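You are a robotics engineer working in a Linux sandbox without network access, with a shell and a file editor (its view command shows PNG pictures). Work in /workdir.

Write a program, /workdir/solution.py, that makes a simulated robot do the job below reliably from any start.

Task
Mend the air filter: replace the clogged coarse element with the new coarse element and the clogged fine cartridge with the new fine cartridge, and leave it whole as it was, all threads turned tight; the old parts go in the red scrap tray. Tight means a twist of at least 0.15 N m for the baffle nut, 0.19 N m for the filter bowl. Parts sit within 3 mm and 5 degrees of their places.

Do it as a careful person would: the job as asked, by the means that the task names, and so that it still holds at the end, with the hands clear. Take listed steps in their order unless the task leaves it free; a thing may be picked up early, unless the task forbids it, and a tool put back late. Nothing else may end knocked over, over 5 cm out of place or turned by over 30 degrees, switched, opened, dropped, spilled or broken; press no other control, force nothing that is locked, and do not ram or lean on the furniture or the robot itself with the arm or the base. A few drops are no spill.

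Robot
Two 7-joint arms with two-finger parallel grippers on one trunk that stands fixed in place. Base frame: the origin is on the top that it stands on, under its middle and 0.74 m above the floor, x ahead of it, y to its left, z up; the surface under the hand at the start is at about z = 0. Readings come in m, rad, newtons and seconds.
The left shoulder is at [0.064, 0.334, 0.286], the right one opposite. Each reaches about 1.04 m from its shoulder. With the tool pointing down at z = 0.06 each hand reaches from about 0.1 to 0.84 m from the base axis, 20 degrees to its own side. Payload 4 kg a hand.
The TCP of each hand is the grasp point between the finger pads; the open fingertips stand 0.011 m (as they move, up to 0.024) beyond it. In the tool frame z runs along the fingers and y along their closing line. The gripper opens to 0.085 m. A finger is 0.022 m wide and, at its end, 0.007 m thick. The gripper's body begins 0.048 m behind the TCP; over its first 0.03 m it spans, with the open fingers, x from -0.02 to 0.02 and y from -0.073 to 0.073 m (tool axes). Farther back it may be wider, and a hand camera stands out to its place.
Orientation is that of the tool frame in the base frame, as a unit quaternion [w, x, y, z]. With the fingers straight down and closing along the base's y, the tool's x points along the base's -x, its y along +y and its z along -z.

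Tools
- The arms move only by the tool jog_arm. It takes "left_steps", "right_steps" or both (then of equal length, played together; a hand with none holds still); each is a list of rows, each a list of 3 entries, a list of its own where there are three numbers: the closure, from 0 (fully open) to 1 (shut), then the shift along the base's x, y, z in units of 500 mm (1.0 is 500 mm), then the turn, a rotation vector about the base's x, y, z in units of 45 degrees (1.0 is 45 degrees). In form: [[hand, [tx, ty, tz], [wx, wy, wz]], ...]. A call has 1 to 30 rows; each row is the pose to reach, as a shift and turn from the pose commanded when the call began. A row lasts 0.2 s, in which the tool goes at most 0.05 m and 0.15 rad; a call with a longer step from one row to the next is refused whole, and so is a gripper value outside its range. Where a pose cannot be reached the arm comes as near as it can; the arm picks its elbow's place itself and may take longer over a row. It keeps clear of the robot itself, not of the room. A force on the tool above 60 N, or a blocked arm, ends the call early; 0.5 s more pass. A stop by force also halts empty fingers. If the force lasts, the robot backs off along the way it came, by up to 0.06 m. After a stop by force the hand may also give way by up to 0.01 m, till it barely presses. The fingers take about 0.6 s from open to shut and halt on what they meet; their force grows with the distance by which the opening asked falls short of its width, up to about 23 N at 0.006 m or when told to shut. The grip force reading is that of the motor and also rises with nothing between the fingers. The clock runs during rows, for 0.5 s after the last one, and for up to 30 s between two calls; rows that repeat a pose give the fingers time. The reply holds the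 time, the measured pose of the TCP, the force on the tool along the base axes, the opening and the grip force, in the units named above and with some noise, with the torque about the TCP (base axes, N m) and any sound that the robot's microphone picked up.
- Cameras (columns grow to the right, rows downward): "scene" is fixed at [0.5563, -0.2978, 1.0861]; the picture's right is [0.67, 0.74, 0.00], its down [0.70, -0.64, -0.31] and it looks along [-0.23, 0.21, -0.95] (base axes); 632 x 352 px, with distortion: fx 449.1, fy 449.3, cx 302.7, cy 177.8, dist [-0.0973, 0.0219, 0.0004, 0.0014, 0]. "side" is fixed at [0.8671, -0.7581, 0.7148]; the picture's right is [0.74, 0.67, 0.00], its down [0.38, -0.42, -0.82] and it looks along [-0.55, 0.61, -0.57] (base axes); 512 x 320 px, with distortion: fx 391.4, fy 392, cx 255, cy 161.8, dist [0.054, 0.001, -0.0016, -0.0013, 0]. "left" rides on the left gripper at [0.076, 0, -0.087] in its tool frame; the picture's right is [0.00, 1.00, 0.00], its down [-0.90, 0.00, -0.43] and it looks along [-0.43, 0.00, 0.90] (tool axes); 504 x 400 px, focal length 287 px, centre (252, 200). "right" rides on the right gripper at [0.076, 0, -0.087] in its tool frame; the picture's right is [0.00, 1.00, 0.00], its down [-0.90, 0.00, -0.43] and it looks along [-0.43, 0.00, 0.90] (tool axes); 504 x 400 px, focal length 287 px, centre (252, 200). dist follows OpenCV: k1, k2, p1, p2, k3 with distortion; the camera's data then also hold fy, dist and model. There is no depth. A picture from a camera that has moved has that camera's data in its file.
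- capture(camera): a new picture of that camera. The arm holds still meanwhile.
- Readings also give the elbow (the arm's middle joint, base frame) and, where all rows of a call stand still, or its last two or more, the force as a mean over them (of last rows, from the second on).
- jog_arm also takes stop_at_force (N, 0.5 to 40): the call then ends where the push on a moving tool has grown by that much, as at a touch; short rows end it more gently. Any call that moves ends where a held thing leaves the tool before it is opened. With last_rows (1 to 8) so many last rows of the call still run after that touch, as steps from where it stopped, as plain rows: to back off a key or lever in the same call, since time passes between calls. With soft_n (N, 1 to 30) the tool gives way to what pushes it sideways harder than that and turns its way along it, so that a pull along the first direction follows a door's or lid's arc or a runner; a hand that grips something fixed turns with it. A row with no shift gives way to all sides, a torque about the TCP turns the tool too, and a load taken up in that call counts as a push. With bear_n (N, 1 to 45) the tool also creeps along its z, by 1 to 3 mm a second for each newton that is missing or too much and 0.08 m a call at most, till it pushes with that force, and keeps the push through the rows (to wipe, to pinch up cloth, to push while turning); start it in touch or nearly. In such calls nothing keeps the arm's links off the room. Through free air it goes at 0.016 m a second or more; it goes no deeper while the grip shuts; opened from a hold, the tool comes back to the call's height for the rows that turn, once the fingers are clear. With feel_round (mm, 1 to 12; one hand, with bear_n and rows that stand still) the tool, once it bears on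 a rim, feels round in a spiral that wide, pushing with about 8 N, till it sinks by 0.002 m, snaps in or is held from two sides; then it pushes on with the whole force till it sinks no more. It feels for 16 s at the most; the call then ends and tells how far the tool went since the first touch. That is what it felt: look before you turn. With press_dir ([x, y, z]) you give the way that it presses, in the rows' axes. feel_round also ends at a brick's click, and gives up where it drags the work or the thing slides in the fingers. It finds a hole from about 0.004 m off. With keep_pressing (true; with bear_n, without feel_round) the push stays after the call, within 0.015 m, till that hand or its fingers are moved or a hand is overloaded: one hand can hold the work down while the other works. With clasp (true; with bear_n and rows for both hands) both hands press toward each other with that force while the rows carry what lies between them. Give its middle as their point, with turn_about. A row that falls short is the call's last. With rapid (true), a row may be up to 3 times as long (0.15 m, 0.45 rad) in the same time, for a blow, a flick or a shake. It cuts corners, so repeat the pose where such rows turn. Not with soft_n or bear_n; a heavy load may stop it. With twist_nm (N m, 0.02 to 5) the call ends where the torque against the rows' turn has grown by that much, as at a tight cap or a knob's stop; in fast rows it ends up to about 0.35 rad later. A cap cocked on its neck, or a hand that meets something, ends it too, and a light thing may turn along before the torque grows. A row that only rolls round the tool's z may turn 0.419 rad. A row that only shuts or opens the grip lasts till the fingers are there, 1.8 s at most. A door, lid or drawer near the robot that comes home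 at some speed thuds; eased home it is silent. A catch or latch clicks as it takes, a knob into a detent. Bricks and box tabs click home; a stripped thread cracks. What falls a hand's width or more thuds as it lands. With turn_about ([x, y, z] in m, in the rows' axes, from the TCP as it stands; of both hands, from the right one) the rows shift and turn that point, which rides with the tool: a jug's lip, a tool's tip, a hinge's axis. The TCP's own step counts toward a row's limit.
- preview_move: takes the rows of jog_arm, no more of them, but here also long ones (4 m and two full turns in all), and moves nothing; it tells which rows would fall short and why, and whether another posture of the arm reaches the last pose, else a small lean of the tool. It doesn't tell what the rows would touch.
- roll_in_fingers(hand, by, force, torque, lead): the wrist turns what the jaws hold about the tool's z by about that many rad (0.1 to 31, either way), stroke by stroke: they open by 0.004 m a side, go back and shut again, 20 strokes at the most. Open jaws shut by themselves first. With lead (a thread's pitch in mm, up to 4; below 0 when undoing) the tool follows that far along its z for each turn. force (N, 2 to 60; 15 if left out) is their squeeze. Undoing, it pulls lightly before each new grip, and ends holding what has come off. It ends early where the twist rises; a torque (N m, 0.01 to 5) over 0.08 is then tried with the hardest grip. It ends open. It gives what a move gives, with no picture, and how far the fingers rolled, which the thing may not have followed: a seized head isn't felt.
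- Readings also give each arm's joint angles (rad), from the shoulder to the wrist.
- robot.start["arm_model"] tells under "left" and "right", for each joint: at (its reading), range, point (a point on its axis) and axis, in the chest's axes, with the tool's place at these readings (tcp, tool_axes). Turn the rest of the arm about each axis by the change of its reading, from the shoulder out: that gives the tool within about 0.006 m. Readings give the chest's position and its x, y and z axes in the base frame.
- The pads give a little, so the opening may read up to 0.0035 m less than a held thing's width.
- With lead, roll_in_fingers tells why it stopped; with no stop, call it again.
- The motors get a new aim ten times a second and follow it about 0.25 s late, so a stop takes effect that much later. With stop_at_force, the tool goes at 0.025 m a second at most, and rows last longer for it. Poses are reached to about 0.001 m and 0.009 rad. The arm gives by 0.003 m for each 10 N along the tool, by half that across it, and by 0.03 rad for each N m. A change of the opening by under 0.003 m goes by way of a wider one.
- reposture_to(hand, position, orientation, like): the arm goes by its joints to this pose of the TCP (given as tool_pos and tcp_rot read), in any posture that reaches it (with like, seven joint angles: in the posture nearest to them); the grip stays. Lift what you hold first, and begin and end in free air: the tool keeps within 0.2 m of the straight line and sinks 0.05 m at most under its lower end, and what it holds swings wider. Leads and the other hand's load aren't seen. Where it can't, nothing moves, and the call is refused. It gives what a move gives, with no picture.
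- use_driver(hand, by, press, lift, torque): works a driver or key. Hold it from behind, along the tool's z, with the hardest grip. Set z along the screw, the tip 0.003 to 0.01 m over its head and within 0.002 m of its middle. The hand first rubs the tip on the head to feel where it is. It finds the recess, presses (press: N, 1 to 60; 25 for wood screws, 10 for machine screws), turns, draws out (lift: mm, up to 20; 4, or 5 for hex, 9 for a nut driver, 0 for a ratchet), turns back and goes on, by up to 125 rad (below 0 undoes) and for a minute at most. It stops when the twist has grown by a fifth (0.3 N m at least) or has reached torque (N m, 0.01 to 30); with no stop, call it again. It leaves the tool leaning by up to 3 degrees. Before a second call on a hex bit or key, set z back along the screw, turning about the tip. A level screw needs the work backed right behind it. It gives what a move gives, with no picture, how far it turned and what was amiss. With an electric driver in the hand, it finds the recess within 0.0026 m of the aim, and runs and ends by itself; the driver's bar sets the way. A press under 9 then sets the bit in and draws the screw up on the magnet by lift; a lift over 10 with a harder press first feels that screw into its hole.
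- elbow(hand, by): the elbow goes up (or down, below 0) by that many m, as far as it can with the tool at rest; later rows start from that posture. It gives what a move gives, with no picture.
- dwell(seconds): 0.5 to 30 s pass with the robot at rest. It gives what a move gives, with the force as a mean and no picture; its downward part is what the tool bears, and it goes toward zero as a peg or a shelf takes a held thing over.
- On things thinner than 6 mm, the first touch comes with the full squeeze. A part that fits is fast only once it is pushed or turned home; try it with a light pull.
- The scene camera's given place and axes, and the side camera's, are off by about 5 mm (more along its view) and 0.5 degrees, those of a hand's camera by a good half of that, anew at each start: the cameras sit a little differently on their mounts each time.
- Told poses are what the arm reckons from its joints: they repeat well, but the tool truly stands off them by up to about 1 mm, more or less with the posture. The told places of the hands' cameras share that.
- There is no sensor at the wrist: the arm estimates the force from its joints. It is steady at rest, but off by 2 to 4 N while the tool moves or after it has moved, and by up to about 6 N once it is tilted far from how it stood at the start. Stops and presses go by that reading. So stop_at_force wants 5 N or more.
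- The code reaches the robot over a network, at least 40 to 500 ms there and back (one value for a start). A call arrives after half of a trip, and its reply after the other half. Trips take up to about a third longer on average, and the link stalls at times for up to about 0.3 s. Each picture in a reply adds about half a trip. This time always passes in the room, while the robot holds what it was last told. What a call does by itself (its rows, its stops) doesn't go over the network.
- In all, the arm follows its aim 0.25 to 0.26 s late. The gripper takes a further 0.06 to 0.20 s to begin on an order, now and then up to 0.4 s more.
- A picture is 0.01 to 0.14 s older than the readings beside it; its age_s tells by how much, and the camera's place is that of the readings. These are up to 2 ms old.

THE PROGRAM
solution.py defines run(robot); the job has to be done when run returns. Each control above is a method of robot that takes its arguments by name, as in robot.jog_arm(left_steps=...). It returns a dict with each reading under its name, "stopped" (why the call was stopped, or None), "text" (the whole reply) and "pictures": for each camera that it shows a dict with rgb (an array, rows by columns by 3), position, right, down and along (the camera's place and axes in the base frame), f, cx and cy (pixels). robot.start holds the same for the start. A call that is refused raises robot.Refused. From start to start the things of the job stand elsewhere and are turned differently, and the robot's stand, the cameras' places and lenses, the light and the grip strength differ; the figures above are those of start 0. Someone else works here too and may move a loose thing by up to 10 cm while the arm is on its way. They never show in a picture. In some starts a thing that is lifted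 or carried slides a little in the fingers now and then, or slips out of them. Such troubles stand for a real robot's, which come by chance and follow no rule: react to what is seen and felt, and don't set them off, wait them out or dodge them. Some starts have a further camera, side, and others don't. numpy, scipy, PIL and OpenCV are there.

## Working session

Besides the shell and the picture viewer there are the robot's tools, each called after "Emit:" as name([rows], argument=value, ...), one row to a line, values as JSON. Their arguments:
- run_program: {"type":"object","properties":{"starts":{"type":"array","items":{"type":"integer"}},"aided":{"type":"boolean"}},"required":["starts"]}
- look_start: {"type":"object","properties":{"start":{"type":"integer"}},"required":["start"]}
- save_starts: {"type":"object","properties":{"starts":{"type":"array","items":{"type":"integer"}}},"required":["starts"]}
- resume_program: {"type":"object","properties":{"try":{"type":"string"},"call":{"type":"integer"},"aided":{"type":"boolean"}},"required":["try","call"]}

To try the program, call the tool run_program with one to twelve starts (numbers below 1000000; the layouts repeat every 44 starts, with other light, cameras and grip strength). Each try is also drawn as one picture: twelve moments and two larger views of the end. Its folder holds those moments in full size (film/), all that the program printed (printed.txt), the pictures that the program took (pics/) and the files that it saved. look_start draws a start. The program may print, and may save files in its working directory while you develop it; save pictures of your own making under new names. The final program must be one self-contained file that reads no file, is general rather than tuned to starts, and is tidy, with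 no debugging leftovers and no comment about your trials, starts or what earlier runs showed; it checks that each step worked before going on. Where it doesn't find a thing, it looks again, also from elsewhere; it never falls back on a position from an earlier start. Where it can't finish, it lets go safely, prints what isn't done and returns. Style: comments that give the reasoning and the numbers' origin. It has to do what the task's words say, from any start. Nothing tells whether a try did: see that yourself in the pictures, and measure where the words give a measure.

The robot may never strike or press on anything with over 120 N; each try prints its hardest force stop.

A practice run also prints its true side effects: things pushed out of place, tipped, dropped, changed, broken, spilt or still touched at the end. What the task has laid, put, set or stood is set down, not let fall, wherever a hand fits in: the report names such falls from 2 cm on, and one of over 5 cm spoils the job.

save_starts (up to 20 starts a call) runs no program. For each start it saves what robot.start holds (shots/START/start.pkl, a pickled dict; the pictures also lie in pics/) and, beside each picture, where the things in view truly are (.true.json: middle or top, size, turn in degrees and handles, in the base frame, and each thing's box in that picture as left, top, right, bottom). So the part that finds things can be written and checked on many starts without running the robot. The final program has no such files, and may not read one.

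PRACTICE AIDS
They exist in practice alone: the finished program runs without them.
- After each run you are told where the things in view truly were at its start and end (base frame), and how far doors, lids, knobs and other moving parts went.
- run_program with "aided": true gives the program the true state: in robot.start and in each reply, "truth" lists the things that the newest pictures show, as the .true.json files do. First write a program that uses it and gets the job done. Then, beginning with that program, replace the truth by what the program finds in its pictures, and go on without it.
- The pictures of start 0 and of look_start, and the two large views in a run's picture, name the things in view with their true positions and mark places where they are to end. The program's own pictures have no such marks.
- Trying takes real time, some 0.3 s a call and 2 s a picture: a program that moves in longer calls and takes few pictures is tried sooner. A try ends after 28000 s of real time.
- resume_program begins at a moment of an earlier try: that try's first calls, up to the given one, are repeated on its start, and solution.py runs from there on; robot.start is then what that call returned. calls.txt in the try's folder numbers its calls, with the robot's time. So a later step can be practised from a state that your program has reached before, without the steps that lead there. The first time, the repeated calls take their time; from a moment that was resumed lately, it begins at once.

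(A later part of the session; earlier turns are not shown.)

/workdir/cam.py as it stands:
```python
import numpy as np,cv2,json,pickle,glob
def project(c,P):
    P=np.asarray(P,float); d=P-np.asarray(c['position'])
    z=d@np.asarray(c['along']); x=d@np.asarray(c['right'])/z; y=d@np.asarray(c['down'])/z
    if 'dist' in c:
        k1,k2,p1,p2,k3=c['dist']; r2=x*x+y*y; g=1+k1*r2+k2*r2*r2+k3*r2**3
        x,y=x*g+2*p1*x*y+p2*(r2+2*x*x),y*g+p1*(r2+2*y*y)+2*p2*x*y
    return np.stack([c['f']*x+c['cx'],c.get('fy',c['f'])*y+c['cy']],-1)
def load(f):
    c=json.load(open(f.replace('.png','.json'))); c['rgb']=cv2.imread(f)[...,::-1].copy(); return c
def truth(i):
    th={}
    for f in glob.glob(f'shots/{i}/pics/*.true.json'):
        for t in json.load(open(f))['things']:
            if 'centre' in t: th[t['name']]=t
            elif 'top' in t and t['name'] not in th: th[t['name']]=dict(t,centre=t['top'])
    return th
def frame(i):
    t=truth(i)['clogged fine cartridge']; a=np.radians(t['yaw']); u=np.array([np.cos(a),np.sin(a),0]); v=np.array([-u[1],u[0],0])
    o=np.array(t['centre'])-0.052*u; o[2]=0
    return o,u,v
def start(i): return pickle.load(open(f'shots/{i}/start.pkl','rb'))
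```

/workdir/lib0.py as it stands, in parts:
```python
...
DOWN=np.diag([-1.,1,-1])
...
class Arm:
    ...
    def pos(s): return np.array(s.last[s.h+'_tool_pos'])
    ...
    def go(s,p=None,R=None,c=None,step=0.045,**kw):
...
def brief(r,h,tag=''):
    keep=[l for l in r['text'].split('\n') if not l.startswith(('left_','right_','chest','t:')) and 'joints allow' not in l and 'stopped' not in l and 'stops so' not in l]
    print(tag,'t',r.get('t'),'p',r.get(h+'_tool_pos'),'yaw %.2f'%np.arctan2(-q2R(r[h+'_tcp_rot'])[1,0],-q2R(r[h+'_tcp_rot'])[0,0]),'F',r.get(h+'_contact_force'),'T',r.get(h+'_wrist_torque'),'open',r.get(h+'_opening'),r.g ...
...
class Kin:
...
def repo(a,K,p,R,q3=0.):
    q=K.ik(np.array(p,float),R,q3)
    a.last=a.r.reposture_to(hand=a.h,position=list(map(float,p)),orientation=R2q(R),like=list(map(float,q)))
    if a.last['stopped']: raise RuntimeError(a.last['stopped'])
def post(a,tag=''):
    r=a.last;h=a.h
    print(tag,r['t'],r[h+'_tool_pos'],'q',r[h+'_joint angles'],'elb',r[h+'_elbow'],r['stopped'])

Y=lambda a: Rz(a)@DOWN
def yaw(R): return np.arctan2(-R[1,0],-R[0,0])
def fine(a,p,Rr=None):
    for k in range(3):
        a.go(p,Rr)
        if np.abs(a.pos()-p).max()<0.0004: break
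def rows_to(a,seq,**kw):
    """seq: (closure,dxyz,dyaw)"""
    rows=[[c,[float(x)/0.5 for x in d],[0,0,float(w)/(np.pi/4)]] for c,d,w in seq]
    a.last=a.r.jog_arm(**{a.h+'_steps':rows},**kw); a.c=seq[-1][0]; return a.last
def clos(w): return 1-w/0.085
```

Emit:
resume_program(try="015_start0", call=394, aided=true)

```text
start 0: the program ran to its end; ended at 803 s after 46 calls; force stops 0; side effects: fl baffle is still touched; picture: runs/016_start0/film.png
truly, at the start (base frame, m): new coarse element middle [0.127, 0.036, 0.017], turned 44.0 degrees; new fine cartridge middle [0.232, -0.195, 0.028], turned -66.0 degrees; baffle nut middle [0.318, -0.1, 0.102], turned 0.0 degrees; filter bowl middle [0.318, -0.1, 0.109], turned 0.0 degrees; filter bowl middle [0.422, -0.1, 0.109], turned 0.0 degrees; clogged coarse element middle [0.318, -0.1, 0.079], turned 0.0 degrees; clogged fine cartridge middle [0.422, -0.1, 0.09], turned 0.0 degrees; red scrap tray top [0.63, -0.095, 0.004], turned 0.0 degrees; filter leaflet middle [0.405, 0.147, 0.133], turned -6.0 degrees; red scrap tray middle [0.63, -0.095, 0.018], turned 0.0 degrees
truly, at the end (base frame, m): new coarse element middle [0.319, -0.101, 0.079], turned 9.0 degrees; new fine cartridge middle [0.423, -0.1, 0.09], turned -65.0 degrees; baffle nut middle [0.318, -0.1, 0.102], turned -83.0 degrees; filter bowl middle [0.34, -0.3, 0.047], turned 3.0 degrees; filter bowl middle [0.48, -0.299, 0.047], turned 1.0 degrees; clogged coarse element middle [0.6, -0.099, 0.021], turned 0.0 degrees; clogged fine cartridge middle [0.66, -0.099, 0.032], turned 0.0 degrees; red scrap tray top [0.63, -0.095, 0.004], turned 0.0 degrees; filter leaflet middle [0.405, 0.147, 0.133], turned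 -6.0 degrees; red scrap tray middle [0.63, -0.095, 0.018], turned 0.0 degrees
s0 -1.53 [0.2, 0.1, 0.0] 0.04 0.0307  [] [(69.0, 0.103)]
s1 -1.69 [-2.4, -1.9, 1.0] 0.01 0.0307  [] [(60.0, 0.103)]
s2 -1.84 [-3.2, -1.1, 0.7] 0.11 0.0307  [] [(51.0, 0.103)]
s3 -1.98 [-1.4, 0.2, 0.2] 0.04 0.0307  [] [(43.0, 0.103)]
s4 -2.13 [-1.0, 1.3, 0.2] 0.11 0.0307  [] [(35.0, 0.103)]
s5 -2.28 [-0.1, 1.1, 0.1] 0.02 0.0307  [] [(26.0, 0.103)]
s6 -2.43 [-0.2, 0.1, -0.5] 0.1 0.0307  [] [(17.0, 0.103)]
s7 -2.58 [0.0, 1.1, 0.2] -0.05 0.0307  [] [(9.0, 0.103)]
s8 -2.73 [0.5, 0.7, 0.5] 0.21 0.0307  [] [(0.0, 0.103)]
s9 -2.88 [-1.2, 1.3, 0.7] 0.09 0.0307  [] [(-8.0, 0.103)]
s10 -3.04 [-0.9, 0.4, 0.4] 0.03 0.0307  [] [(-17.0, 0.103)]
s11 3.10 [-0.6, 1.7, -0.8] 0.01 0.0307  [] [(-25.0, 0.103)]
s12 2.95 [0.1, 0.8, -0.3] 0.14 0.0307  [] [(-34.0, 0.103)]
s13 2.80 [-1.6, 2.3, 0.6] 0.06 0.0307  [] [(-42.0, 0.103)]
s14 2.65 [0.0, 1.0, -0.8] 0.14 0.0307  [] [(-51.0, 0.103)]
s15 2.50 [0.4, 2.1, -0.3] 0.12 0.0307  [] [(-59.0, 0.102)]
s16 2.36 [-0.6, 3.0, 0.3] 0.24 0.0304  [] [(-66.0, 0.102)]
s17 2.20 [1.7, -1.6, -0.8] 0.2 0.0301  [] [(-69.0, 0.102)]
s18 2.06 [-0.2, -1.2, 1.8] 0.29 0.0301  [] [(-76.0, 0.102)]
s19 1.91 [-0.3, 0.3, 0.2] 0.42 0.0304  [] [(-82.0, 0.102)]
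s20 1.76 [-1.3, 1.3, 0.2] 0.17 0.0307  [] [(-83.0, 0.102)]
s21 1.61 [-2.4, 3.3, 2.3] 0.1 0.0307  [] [(-83.0, 0.102)]
```

```bash
cd /workdir; cat lib0.py > solution.py; cat >> solution.py <<'E'
def run(robot):
    R=Arm(robot,'right'); h='right'; R.c=1; K=Kin(robot.start,h)
    cap=lambda: robot.capture(camera='right')
    S=2.4;n=6;w=0.031
    def back():
        d=(4.9-yaw(R.R())+0.3)%(2*np.pi)-0.3
        rows_to(R,[(clos(w+0.008),[0,0,0],0)]+[(clos(w+0.008),[0,0,0],d*(i+1)/9) for i in range(9)])
    rows_to(R,[(1,[0,0,0],-0.4*(i+1)) for i in range(6)]); back()
    for tq in (0.1,0.16,0.2,0.25,0.3,0.4,0.5,0.7,1.0):
        R.last=r=robot.roll_in_fingers(hand=h,by=2.0,lead=1,torque=tq); brief(r,h,'tq %g'%tq); print('     ',r['stopped'])
        r=cap(); print([(t['yaw'],t['centre'][2]) for t in r['truth'] if 'nut' in t['name']])
        back()
E
```

```text
(no output)
```

Emit:
resume_program(try="015_start0", call=394, aided=true)

```text
start 0: the program ran to its end; ended at 887 s after 29 calls; force stops 0; side effects: none; picture: runs/017_start0/film.png
truly, at the start (base frame, m): new coarse element middle [0.127, 0.036, 0.017], turned 44.0 degrees; new fine cartridge middle [0.232, -0.195, 0.028], turned -66.0 degrees; baffle nut middle [0.318, -0.1, 0.102], turned 0.0 degrees; filter bowl middle [0.318, -0.1, 0.109], turned 0.0 degrees; filter bowl middle [0.422, -0.1, 0.109], turned 0.0 degrees; clogged coarse element middle [0.318, -0.1, 0.079], turned 0.0 degrees; clogged fine cartridge middle [0.422, -0.1, 0.09], turned 0.0 degrees; red scrap tray top [0.63, -0.095, 0.004], turned 0.0 degrees; filter leaflet middle [0.405, 0.147, 0.133], turned -6.0 degrees; red scrap tray middle [0.63, -0.095, 0.018], turned 0.0 degrees
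truly, at the end (base frame, m): new coarse element middle [0.319, -0.101, 0.079], turned 9.0 degrees; new fine cartridge middle [0.423, -0.1, 0.09], turned -65.0 degrees; baffle nut middle [0.318, -0.1, 0.102], turned -86.0 degrees; filter bowl middle [0.34, -0.3, 0.047], turned 3.0 degrees; filter bowl middle [0.48, -0.299, 0.047], turned 1.0 degrees; clogged coarse element middle [0.6, -0.099, 0.021], turned 0.0 degrees; clogged fine cartridge middle [0.66, -0.099, 0.032], turned 0.0 degrees; red scrap tray top [0.63, -0.095, 0.004], turned 0.0 degrees; filter leaflet middle [0.405, 0.147, 0.133], turned -6.0 degrees; red scrap tray middle [0.63, -0.095, 0.018], turned 0.0 degrees
tq 0.1 t 759.2 p [0.3178, -0.1005, 0.1253] yaw -2.54 F [-0.6, 1.3, -0.2] T [0.0, -0.14, -0.07] open 0.0472 0.0 j7 -0.026 stop the twist at the wrist rose to the torque asked for ['fingers rolled: 1.134', 'strokes: 3']
      the twist at the wrist rose to the torque asked for
[(-58.0, 0.102)]
tq 0.16 t 775.3 p [0.3181, -0.1005, 0.1257] yaw -1.50 F [-0.1, 0.9, -1.0] T [0.02, 0.09, -0.03] open 0.0464 0.2 j7 0.84 stop the twist at the wrist rose to the torque asked for ['fingers rolled: 0.035', 'strokes: 2']
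      the twist at the wrist rose to the torque asked for
[(-70.0, 0.102)]
tq 0.2 t 791.9 p [0.3181, -0.1005, 0.1257] yaw -1.52 F [0.1, 1.3, -0.7] T [-0.06, -0.12, 0.18] open 0.0464 0.1 j7 0.815 stop the twist at the wrist rose to the torque asked for ['fingers rolled: 0.017', 'strokes: 2']
      the twist at the wrist rose to the torque asked for
[(-72.0, 0.102)]
tq 0.25 t 808.6 p [0.318, -0.1, 0.1258] yaw -1.57 F [-0.9, 1.2, -0.2] T [0.01, -0.04, 0.07] open 0.0464 0.0 j7 0.766 stop the twist at the wrist rose to the torque asked for ['fingers rolled: 0.017', 'strokes: 2']
      the twist at the wrist rose to the torque asked for
[(-76.0, 0.102)]
tq 0.3 t 825.4 p [0.3183, -0.0995, 0.1259] yaw -1.64 F [-1.1, -0.5, -0.4] T [0.22, -0.13, -0.08] open 0.0464 0.1 j7 0.71 stop the twist at the wrist rose to the torque asked for ['fingers rolled: 0.017', 'strokes: 2']
      the twist at the wrist rose to the torque asked for
[(-79.0, 0.102)]
tq 0.4 t 843.0 p [0.3184, -0.0993, 0.126] yaw -1.74 F [-1.3, -0.4, -0.5] T [0.29, -0.15, 0.07] open 0.0464 0.1 j7 0.616 stop the twist at the wrist rose to the torque asked for ['fingers rolled: 0.297', 'strokes: 2']
      the twist at the wrist rose to the torque asked for
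[(-84.0, 0.102)]
tq 0.5 t 856.0 p [0.3219, -0.0998, 0.1263] yaw 2.89 F [0.2, 0.7, 0.0] T [0.17, -0.02, 0.06] open 0.0464 0.1 j7 -0.869 stop  ['fingers rolled: 2.007', 'strokes: 2']
      None
[(-85.0, 0.102)]
tq 0.7 t 869.9 p [0.3192, -0.1008, 0.1268] yaw 2.91 F [-0.6, 0.9, -0.4] T [0.01, -0.01, -0.01] open 0.0464 0.1 j7 -0.915 stop  ['fingers rolled: 2.007', 'strokes: 2']
      None
[(-86.0, 0.102)]
tq 1 t 882.3 p [0.318, -0.1001, 0.1271] yaw 2.90 F [-0.3, 0.8, -0.4] T [0.05, 0.11, -0.11] open 0.0464 0.1 j7 -0.946 stop  ['fingers rolled: 2.007', 'strokes: 2']
      None
[(-86.0, 0.102)]
```

```bash
cd /workdir; tail -1 runs/017_start0/calls.txt; cat lib0.py > solution.py; cat >> solution.py <<'E'
def run(robot):
    R=Arm(robot,'right'); h='right'; R.c=0; K=Kin(robot.start,h)
    cap=lambda: robot.capture(camera='right')
    def b(tag):
        r=R.last; print(tag,r[h+'_tool_pos'],'%.2f'%yaw(R.R()),r[h+'_contact_force'],r[h+'_wrist_torque'][2],r[h+'_opening'],(r['stopped'] or '')[30:70],[l for l in r['text'].split('\n') if 'sound' in l or 'crack' in l or 'heard' in l],end=' ')
    def t():
        r=cap(); print([(t['centre'],t['yaw'],t['tilt']) for t in r['truth'] if 'bowl' in t['name'] and abs(t['centre'][0]-0.32)<0.03])
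    S=2.4;n=6;w=0.049
    def back():
        d=(4.9-yaw(R.R())+0.3)%(2*np.pi)-0.3
        rows_to(R,[(clos(w+0.008),[0,0,0],0)]+[(clos(w+0.008),[0,0,0],d*(i+1)/9) for i in range(9)]+[(1,[0,0,0],d)])
    R.go([0.318,-0.1,0.2]); R.go([0.34,-0.3,0.2],Y(np.pi)); cap(); R.go([0.34,-0.3,0.14]); cap(); fine(R,[0.34,-0.3,0.058]); R.go(c=1); cap()
    R.go([0.34,-0.3,0.2]); R.go([0.318,-0.1,0.2],Y(4.9)); t()
    for dx in (0.004,0.003,0.002,0.001,0):
        fine(R,[0.318+dx,-0.1,0.137],Y(4.9))
        R.go([0.318+dx,-0.1,0.115],stop_at_force=6); b('dx %g'%dx); t()
    for k in range(8):
        dz=2e-3*S/2/np.pi
        r=rows_to(R,[(1,[0,0,-dz*(i+1)/n],-S*(i+1)/n) for i in range(n)],twist_nm=0.25); b('turn%d'%k); t()
        if k<2:
            z=R.pos()[2]
            r=rows_to(R,[(1,[0,0,0.004],0)]); print(' pull',R.pos()[2]-z)
            r=rows_to(R,[(1,[0,0,-0.004],0)])
        elif r['stopped']: break
        back()
    for tq in (0.1,0.2,0.3,0.4,0.5,0.7,1.0):
        back()
        R.last=r=robot.roll_in_fingers(hand=h,by=1.5,lead=2,torque=tq); b('tq %g'%tq); print(r['stopped'],r['fingers rolled'],end=' '); t()
E
```

```text
423 886.4 s jog_arm
```

Emit:
resume_program(try="017_start0", call=423, aided=true)

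```text
start 0: the program ran to its end; ended at 1110 s after 76 calls; force stops 0; side effects: none; picture: runs/018_start0/film.png
truly, at the start (base frame, m): new coarse element middle [0.127, 0.036, 0.017], turned 44.0 degrees; new fine cartridge middle [0.232, -0.195, 0.028], turned -66.0 degrees; baffle nut middle [0.318, -0.1, 0.102], turned 0.0 degrees; filter bowl middle [0.318, -0.1, 0.109], turned 0.0 degrees; filter bowl middle [0.422, -0.1, 0.109], turned 0.0 degrees; clogged coarse element middle [0.318, -0.1, 0.079], turned 0.0 degrees; clogged fine cartridge middle [0.422, -0.1, 0.09], turned 0.0 degrees; red scrap tray top [0.63, -0.095, 0.004], turned 0.0 degrees; filter leaflet middle [0.405, 0.147, 0.133], turned -6.0 degrees; red scrap tray middle [0.63, -0.095, 0.018], turned 0.0 degrees
truly, at the end (base frame, m): new coarse element middle [0.319, -0.101, 0.079], turned 9.0 degrees; new fine cartridge middle [0.423, -0.1, 0.09], turned -65.0 degrees; baffle nut middle [0.318, -0.1, 0.102], turned -86.0 degrees; filter bowl middle [0.318, -0.1, 0.109], turned 103.0 degrees; filter bowl middle [0.48, -0.299, 0.047], turned 1.0 degrees; clogged coarse element middle [0.6, -0.099, 0.021], turned 0.0 degrees; clogged fine cartridge middle [0.66, -0.099, 0.032], turned 0.0 degrees; red scrap tray top [0.63, -0.095, 0.004], turned 0.0 degrees; filter leaflet middle [0.405, 0.147, 0.133], turned -6.0 degrees; red scrap tray middle [0.63, -0.095, 0.018], turned 0.0 degrees
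0.3216, -0.0995, 0.1288] -1.39 [-1.3, 0.4, 0.1] 0.18 0.048  the force on the tool changed by as muc [] [([0.322, -0.099, 0.118], 103.0, 0)]
dx 0.002 [0.3181, -0.1005, 0.1242] -1.38 [-3.5, 0.8, 3.5] 0.12 0.048  the force on the tool changed by as muc [] [([0.318, -0.1, 0.113], 103.0, 0)]
dx 0.001 [0.3179, -0.1002, 0.1243] -1.39 [-0.2, 1.7, -0.3] 0.2 0.048  the force on the tool changed by as muc [] [([0.318, -0.1, 0.113], 102.0, 0)]
dx 0 [0.3183, -0.1004, 0.1244] -1.38 [-0.8, 1.1, 0.1] 0.15 0.048  the force on the tool changed by as muc [] [([0.318, -0.1, 0.113], 103.0, 0)]
turn0 [0.318, -0.1004, 0.1237] 2.50 [-2.0, -4.6, -1.7] 0.22 0.048  [] [([0.318, -0.1, 0.112], -35.0, 0)]
 pull 0.0
turn1 [0.3186, -0.1006, 0.123] 2.50 [0.3, -3.3, -0.1] 0.06 0.0488  [] [([0.318, -0.1, 0.112], -173.0, 0)]
 pull 0.0
turn2 [0.3184, -0.1006, 0.1224] 2.50 [-0.3, -5.2, -0.6] 0.24 0.0488  [] [([0.318, -0.1, 0.111], 49.0, 0)]
turn3 [0.3181, -0.1003, 0.1216] 2.51 [-2.0, -2.6, -0.3] 0.03 0.048  [] [([0.318, -0.1, 0.11], -89.0, 0)]
turn4 [0.3185, -0.1008, 0.1204] 2.50 [-0.5, -3.8, 0.4] -0.01 0.0488  [] [([0.318, -0.1, 0.109], 133.0, 0)]
turn5 [0.3186, -0.0995, 0.1206] -1.97 [0.5, -0.2, 1.5] -0.28 0.0483  the torque grew by the amount asked; th [] [([0.318, -0.1, 0.109], 115.0, 0)]
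tq 0.1 [0.3178, -0.0992, 0.1209] -1.37 [-1.1, 0.3, -0.6] 0.06 0.0733  the torque asked for [] the twist at the wrist rose to the torque asked for 0.0 [([0.318, -0.1, 0.109], 114.0, 0)]
tq 0.2 [0.3178, -0.099, 0.1209] -1.39 [-0.6, 2.3, -0.6] 0.11 0.0733  the torque asked for [] the twist at the wrist rose to the torque asked for 0.0 [([0.318, -0.1, 0.109], 112.0, 0)]
tq 0.3 [0.3179, -0.0988, 0.121] -1.47 [-0.5, 1.3, -0.3] 0.07 0.0733  the torque asked for [] the twist at the wrist rose to the torque asked for 0.017 [([0.318, -0.1, 0.109], 106.0, 0)]
tq 0.4 [0.3181, -0.0987, 0.121] -1.53 [-0.4, 2.0, 0.2] -0.1 0.072  the torque asked for [] the twist at the wrist rose to the torque asked for 0.017 [([0.318, -0.1, 0.109], 104.0, 0)]
tq 0.5 [0.3179, -0.0988, 0.1212] -1.47 [-1.1, 1.6, 0.1] 0.07 0.072  the torque asked for [] the twist at the wrist rose to the torque asked for 0.017 [([0.318, -0.1, 0.109], 104.0, 0)]
tq 0.7 [0.3181, -0.1001, 0.1219] -1.84 [0.2, 1.0, -0.7] 0.2 0.0715  the torque asked for [] the twist at the wrist rose to the torque asked for 0.82 [([0.318, -0.1, 0.109], 103.0, 0)]
tq 1 [0.3143, -0.1021, 0.1226] -2.88 [-1.1, 1.8, 0.3] 0.02 0.0712  [] None 1.501 [([0.318, -0.1, 0.109], 103.0, 0)]
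```

```bash
cd /workdir; d=$(ls -d runs/* | tail -1); tail -1 $d/calls.txt; head -8 $d/printed.txt
```

```text
499 1109.7 s capture
[([0.319, -0.1, 0.188], 103.0, 1)]
dx 0.004 [0.3223, -0.0995, 0.1292] -1.39 [-0.8, 1.3, 1.6] -0.06 0.048  the force on the tool changed by as muc [] [([0.322, -0.099, 0.118], 103.0, 0)]
dx 0.003 [0.3216, -0.0995, 0.1288] -1.39 [-1.3, 0.4, 0.1] 0.18 0.048  the force on the tool changed by as muc [] [([0.322, -0.099, 0.118], 103.0, 0)]
dx 0.002 [0.3181, -0.1005, 0.1242] -1.38 [-3.5, 0.8, 3.5] 0.12 0.048  the force on the tool changed by as muc [] [([0.318, -0.1, 0.113], 103.0, 0)]
dx 0.001 [0.3179, -0.1002, 0.1243] -1.39 [-0.2, 1.7, -0.3] 0.2 0.048  the force on the tool changed by as muc [] [([0.318, -0.1, 0.113], 102.0, 0)]
dx 0 [0.3183, -0.1004, 0.1244] -1.38 [-0.8, 1.1, 0.1] 0.15 0.048  the force on the tool changed by as muc [] [([0.318, -0.1, 0.113], 103.0, 0)]
turn0 [0.318, -0.1004, 0.1237] 2.50 [-2.0, -4.6, -1.7] 0.22 0.048  [] [([0.318, -0.1, 0.112], -35.0, 0)]
 pull 0.0
```

```bash
cd /workdir; python3 -c "
from cam import *
# side cameras sorted by how side-on they see the mast
for i in range(48):
    c=start(i)['pictures']['side']; p=project(c,np.array([[0,0,0.],[-0.15,0,0.7]])); 
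    if 0<p[0,0]<512 and 0<p[0,1]<320: print(i,c['position'].round(2),p.round())
" | tr -d '\n' | sed 's/\]\]/]]\n/g' | head -40
```

```text
0 [ 0.87 -0.76  0.71] [[ 217.  144.] [ 161. -111.]]
1 [-0.48  0.63  1.01] [[287. 237.] [376.  25.]]
2 [0.36 0.85 0.99] [[286. 172.] [374. -79.]]
3 [-0.17 -0.48  0.89] [[191. 213.] [-32. -17.]]
4 [0.34 1.09 0.88] [[284. 165.] [357. -73.]]
5 [0.68 0.27 0.92] [[ 355.  146.] [ 534. -135.]]
6 [0.4  1.14 0.91] [[276. 170.] [338. -53.]]
7 [ 0.81 -0.66  0.79] [[ 238.  125.] [ 188. -134.]]
8 [0.09 0.55 0.88] [[ 375.  222.] [ 736. -109.]]
10 [-0.56  0.89  1.39] [[289. 214.] [348.  88.]]
12 [ 0.82 -0.72  0.78] [[ 243.  128.] [ 196. -131.]]
13 [-0.53  0.5   0.99] [[294. 259.] [386.  43.]]
14 [-0.03 -0.52  0.81] [[ 104.  287.] [-409.  -84.]]
15 [0.31 0.87 0.72] [[ 294.  175.] [ 395. -143.]]
16 [ 0.26 -1.07  1.08] [[196. 143.] [ 99. -73.]]
18 [0.45 0.54 0.75] [[ 291.  197.] [ 398. -140.]]
19 [0.53 0.79 1.  ] [[284. 196.] [357. -43.]]
20 [-0.2  -0.54  1.18] [[152. 268.] [-23. 152.]]
21 [ 0.   -0.45  0.91] [[ 127.  289.] [-320.   62.]]
23 [-0.24 -0.5   0.73] [[ 126.  267.] [-305. -120.]]
24 [-0.89  0.47  0.86] [[306. 244.] [362.  13.]]
25 [ 0.88 -0.7   0.64] [[220. 146.] [170. -97.]]
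27 [-0.49  0.53  1.02] [[312. 248.] [420.  48.]]
28 [0.16 0.65 0.76] [[ 329.  182.] [ 548. -194.]]
29 [ 0.87 -0.46  0.88] [[ 250.   97.] [ 215. -182.]]
30 [-0.39 -0.48  0.79] [[184. 252.] [ 12. -40.]]
31 [-0.13 -0.56  0.8 ] [[ 116.  244.] [-333.  -95.]]
32 [0.36 0.55 0.65] [[ 405.  271.] [ 685. -187.]]
33 [ 0.84 -0.72  0.82] [[ 255.  122.] [ 216. -136.]]
35 [-0.65 -0.85  1.26] [[166. 234.] [ 83.  91.]]
36 [ 0.87 -0.95  0.92] [[205. 147.] [144. -74.]]
37 [0.17 0.76 0.67] [[ 304.  193.] [ 437. -151.]]
39 [-0.31 -0.47  0.86] [[249. 250.] [130. -37.]]
40 [-0.68  0.93  1.33] [[323. 219.] [391.  85.]]
41 [-0.69  0.45  1.52] [[257. 231.] [290. 142.]]
42 [0.54 0.9  0.82] [[312. 186.] [398. -78.]]
43 [-0.72  1.02  1.04] [[272. 239.] [322.  62.]]
44 [ 0.87 -0.66  0.8 ] [[ 232.  123.] [ 181. -138.]]
45 [-0.35  0.36  0.8 ] [[280. 236.] [407. -15.]]
46 [-0.52  0.66  1.46] [[289. 220.] [351. 117.]]
```

```bash
cd /workdir; python3 -c "
from cam import *
ims=[]
# resample pictures onto the plane y=0
for i in (40,46,8,2,20):
    c=start(i)['pictures']['side']
    X,Z=np.meshgrid(np.arange(-0.45,0.2,0.0015),np.arange(1.0,-0.1,-0.0015))
    px=project(c,np.stack([X,0*X,Z],-1)).astype(np.float32)
    im=cv2.remap(c['rgb'][...,::-1].copy(),px[...,0],px[...,1],cv2.INTER_CUBIC)
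    im=np.clip((im/255.)**0.6*255,0,255).astype(np.uint8)
    for x in np.arange(-0.4,0.2,0.1):
        k=int((x+0.45)/0.0015); im[:,k]=(0,0,255) if abs(x)<1e-6 else (0,200,200)
    for z in np.arange(0,1,0.1):
        k=int((1-z)/0.0015); im[k]=(0,200,200)
    ims.append(im)
a=np.hstack(ims[:4])
cv2.imwrite('v/a.png',a)
"
```

```text
(no output)
```

View /workdir/v/a.png

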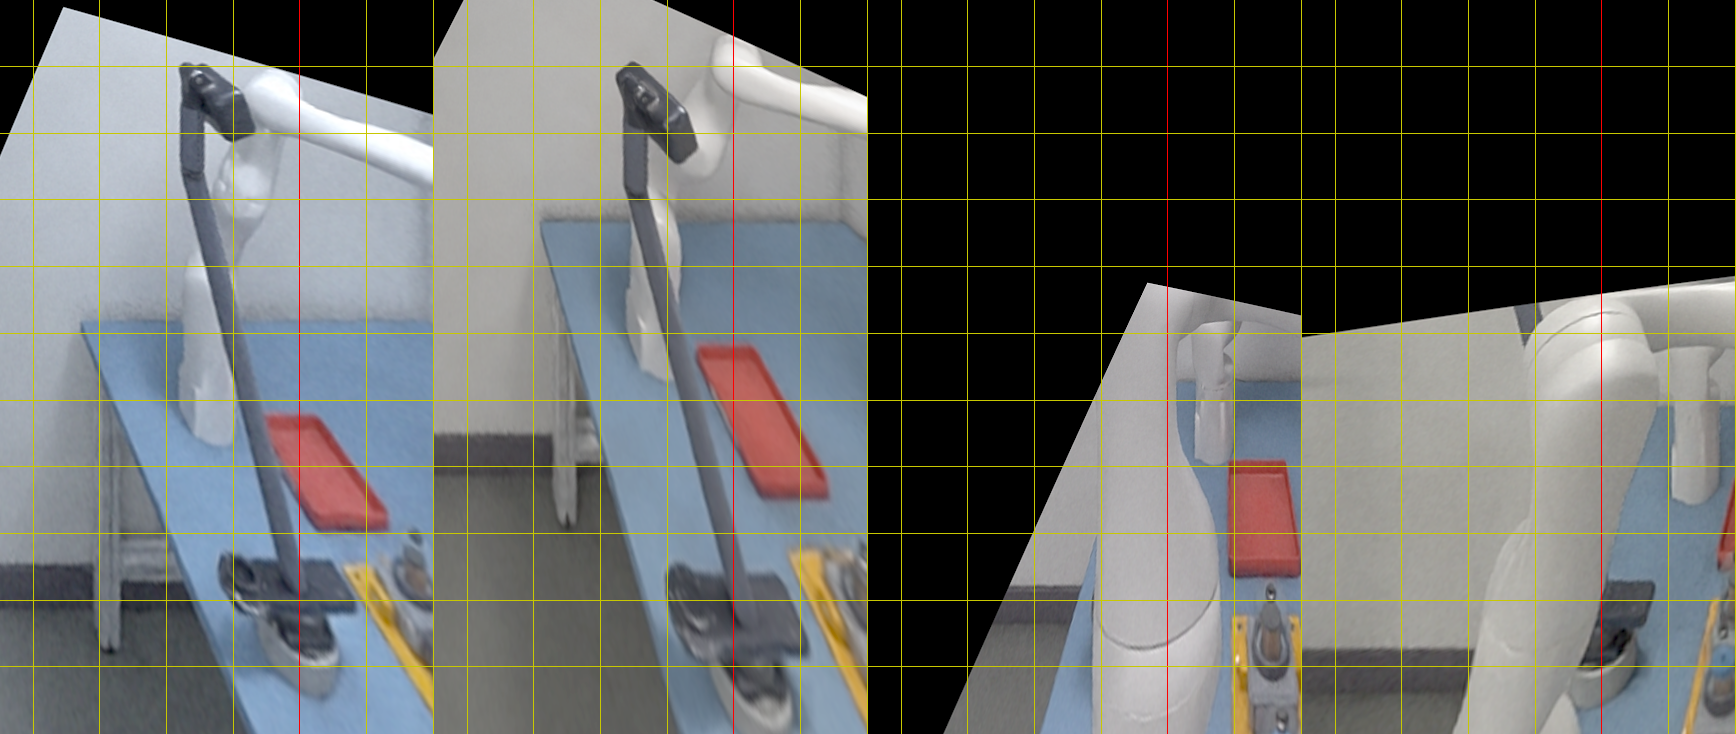

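```bash
cd /workdir; cat lib0.py > solution.py; cat >> solution.py <<'E'
def run(robot):
    L=Arm(robot,'left'); R=Arm(robot,'right')
    KL=Kin(robot.start,'left'); KR=Kin(robot.start,'right')
    cap=lambda: robot.capture(camera='left')
    repo(R,KR,[0.35,-0.15,0.36],DOWN)
    C=np.array([[0,1,0],[-.903,0,-.43],[-.43,0,.903]]).T
    def view(cam,target,right):
        a=np.array(target,float)-cam; a/=np.linalg.norm(a); right=np.array(right,float); right-=a*(right@a); right/=np.linalg.norm(right)
        Rr=Rot.from_matrix(np.array([right,np.cross(a,right),a]).T@C.T).as_matrix()
        L.go(np.array(cam)-Rr@np.array([.076,0,-.087]),Rr); post(L)
    L.go([0.38,0.15,0.38],Y(-1.5))
    view(np.array([0.35,0.17,0.5]),[0.35,-0.15,0.42],[1,0,0]); cap(); post(R); print(R.last['right_tcp_rot'])
    R.go(None,Y(-np.pi/2)); cap(); post(R)
    R.go(c=clos(0.04)); cap(); post(R)
    R.go([0.35,-0.35,0.36])
    view(np.array([0.28,0.2,0.25]),[0.0,0.0,0.08],[0.6,-0.8,0]); cap()
E
```

```text
(no output)
```

Emit:
run_program(starts=[1], aided=true)

```text
start 1: the program ran to its end; ended at 24 s after 11 calls; force stops 0; side effects: none; picture: runs/019_start1/film.png
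truly, at the start (base frame, m): new coarse element middle [0.09, 0.148, 0.017], turned -34.0 degrees; new fine cartridge middle [0.107, 0.258, 0.028], turned 112.0 degrees; baffle nut middle [0.2, -0.018, 0.102], turned -90.0 degrees; filter bowl middle [0.2, -0.018, 0.109], turned -90.0 degrees; filter bowl middle [0.2, -0.122, 0.109], turned -90.0 degrees; clogged coarse element middle [0.2, -0.018, 0.079], turned -90.0 degrees; clogged fine cartridge middle [0.2, -0.122, 0.09], turned -90.0 degrees; red scrap tray top [0.205, -0.33, 0.004], turned -90.0 degrees; filter leaflet middle [0.488, -0.097, 0.133], turned -87.0 degrees; red scrap tray middle [0.205, -0.33, 0.018], turned -90.0 degrees
truly, at the end (base frame, m): new coarse element middle [0.09, 0.148, 0.017], turned -34.0 degrees; new fine cartridge middle [0.107, 0.258, 0.028], turned 112.0 degrees; baffle nut middle [0.2, -0.018, 0.102], turned -90.0 degrees; filter bowl middle [0.2, -0.018, 0.109], turned -90.0 degrees; filter bowl middle [0.2, -0.122, 0.109], turned -90.0 degrees; clogged coarse element middle [0.2, -0.018, 0.079], turned -90.0 degrees; clogged fine cartridge middle [0.2, -0.122, 0.09], turned -90.0 degrees; red scrap tray top [0.205, -0.33, 0.004], turned -90.0 degrees; red scrap tray middle [0.205, -0.33, 0.018], turned -90.0 degrees; filter leaflet middle [0.488, -0.097, 0.133], turned -87.0 degrees
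 11.0 [0.3514, 0.055, 0.5055] q [-0.403, 1.129, -2.562, 1.613, 0.993, 1.541, 2.998] elb [0.402, 0.495, 0.4691] None
 4.8 [0.3497, -0.1498, 0.3595] q [0.499, 0.072, -0.059, 1.616, 0.003, 1.454, 2.587] elb [0.088, -0.3208, 0.7059] None
[0.0, -0.002, 1.0, 0.0]
 14.9 [0.3498, -0.1503, 0.3599] q [0.545, 0.068, -0.005, 1.618, -0.003, 1.456, 1.016] elb [0.0881, -0.32, 0.706] None
 17.4 [0.3498, -0.1503, 0.3599] q [0.543, 0.068, -0.005, 1.618, -0.003, 1.456, 1.019] elb [0.087, -0.32, 0.7061] None
 22.9 [0.1876, 0.1344, 0.2282] q [0.115, 1.812, -2.836, 2.18, 0.806, 2.016, 3.056] elb [0.4679, 0.3011, 0.1869] None
```

```bash
cd /workdir; python3 -c "
from cam import *
fs=sorted(glob.glob('runs/019_start1/pics/*left.png'))[1:]
ims=[]
for f in fs[:3]:
    c=load(f)
    X,Z=np.meshgrid(np.arange(-0.15,0.15,0.0005),np.arange(0.32,-0.05,-0.0005))
    px=project(c,np.stack([X+0.3497,0*X-0.15,Z+0.3597],-1)).astype(np.float32)
    im=cv2.remap(c['rgb'][...,::-1].copy(),px[...,0],px[...,1],cv2.INTER_CUBIC)
    im=np.clip((im/255.)**0.6*255,0,255).astype(np.uint8)
    for x in np.arange(-0.14,0.15,0.02):
        k=int(round((x+0.15)/0.0005)); im[::3,k]=(0,0,255) if abs(x)<1e-6 else (0,200,200)
    for z in np.arange(-0.04,0.3,0.02):
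        k=int(round((0.32-z)/0.0005)); im[k,::3]=(0,0,255) if abs(z)<1e-6 else (0,200,200)
    ims.append(im)
cv2.imwrite('v/a.png',np.hstack(ims))
"
```

```text
(no output)
```

View /workdir/v/a.png

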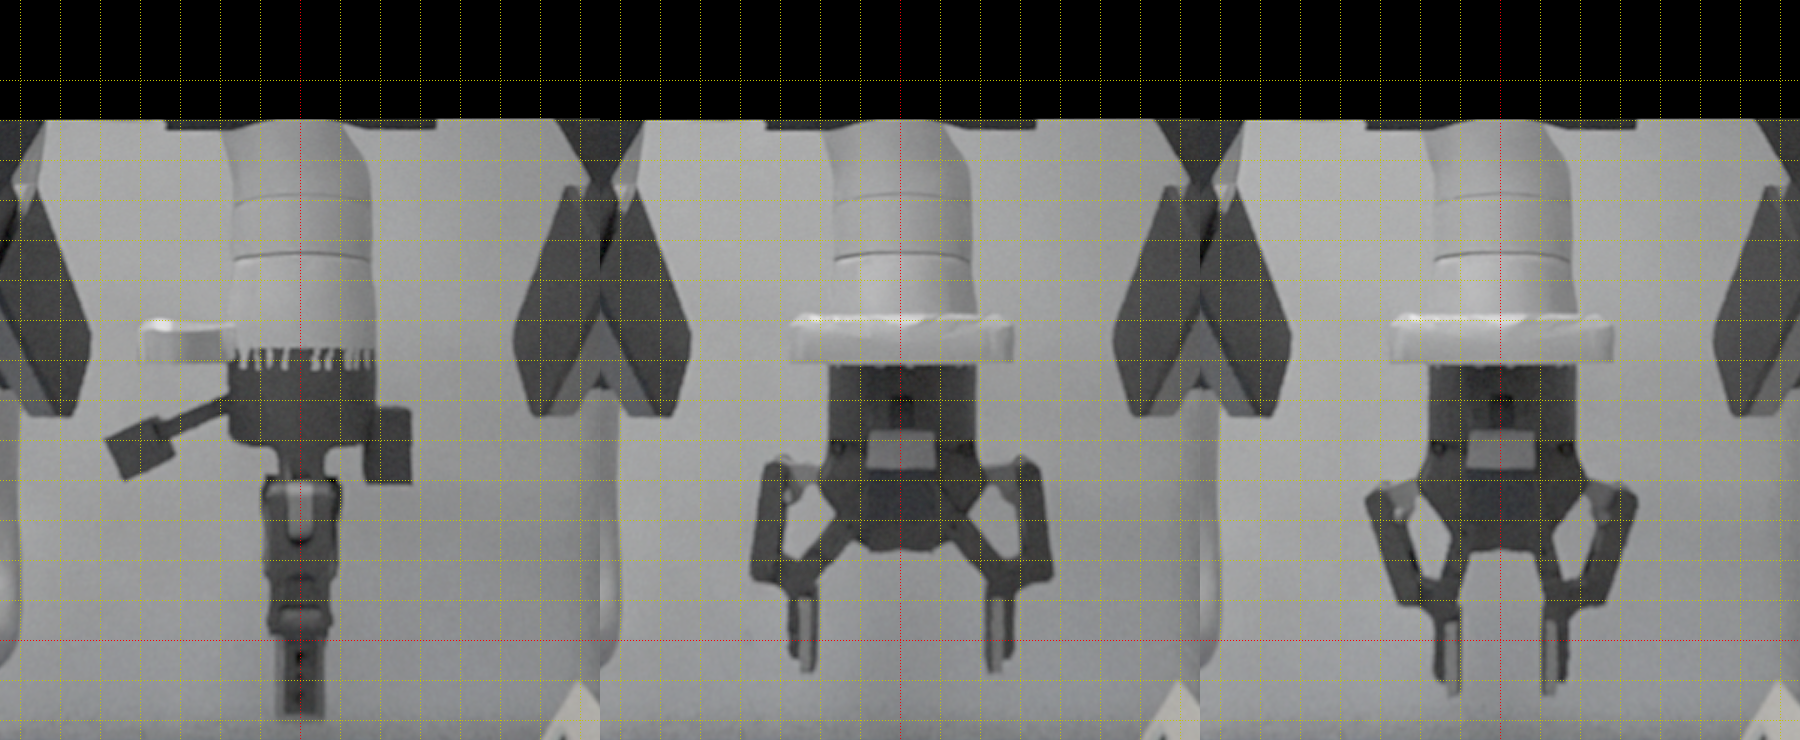

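```bash
cd /workdir; cat lib0.py > solution.py; cat >> solution.py <<'E'
def run(robot):
    L=Arm(robot,'left'); R=Arm(robot,'right'); h='right'
    KL=Kin(robot.start,'left'); KR=Kin(robot.start,'right')
    def T(name,cam='right'):
        r=robot.capture(camera=cam)
        t=[t for t in r['truth'] if t['name']==name]
        return t[0] if t else None
    repo(L,KL,[0.42,0.28,0.42],DOWN)
    for name,zg in (('new coarse element',0.040),('new fine cartridge',0.05))*2:
        t=T(name,'scene') or [t for t in robot.start['truth'] if t['name']==name][0]
        if t['tilt']>10: continue
        c=np.array(t['centre'][:2])
        repo(R,KR,[*c,0.2],Y(2.3)); R.go([*c,0.1],c=0.2); t=T(name)
        if t is None or np.abs(np.array(t['centre'][:2])-c).max()>0.002:
            print(name,'MOVED',c,t and t['centre']); 
            if t is None: R.go([*c,0.2]); continue
            c=np.array(t['centre'][:2]); R.go([*c,0.1])
        fine(R,[*c,zg]); R.go(c=1); t=T(name); rel0=np.array(t['centre'])-R.pos()
        if np.abs(rel0[:2]).max()>0.003: print(name,'off at grasp',rel0)
        try:
            for p in ([*c,0.12],[*c,0.24],[0.4,-0.22,0.24],[*c,0.24],[*c,0.1]):
                R.go(p); t=T(name); d=np.array(t['centre'])-R.pos()-rel0
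                if np.abs(d).max()>0.0016 or t['tilt']>1: print(name,'at',p,'slid',d.round(4),t['tilt'],R.last['right_opening'])
            R.go([*c,zg+0.015]); R.go([*c,zg-0.01],stop_at_force=6)
        except RuntimeError as e:
            print(name,'going to',p,'at',R.pos(),e,[l for l in R.last['text'].split('\n') if not l.startswith(('left','right','chest'))][1:]); robot.dwell(seconds=2); print(T(name,'scene'),T(name))
        R.go(c=0.2); R.go([*R.pos()[:2],0.2])
    print('done')
E
```

```text
(no output)
```

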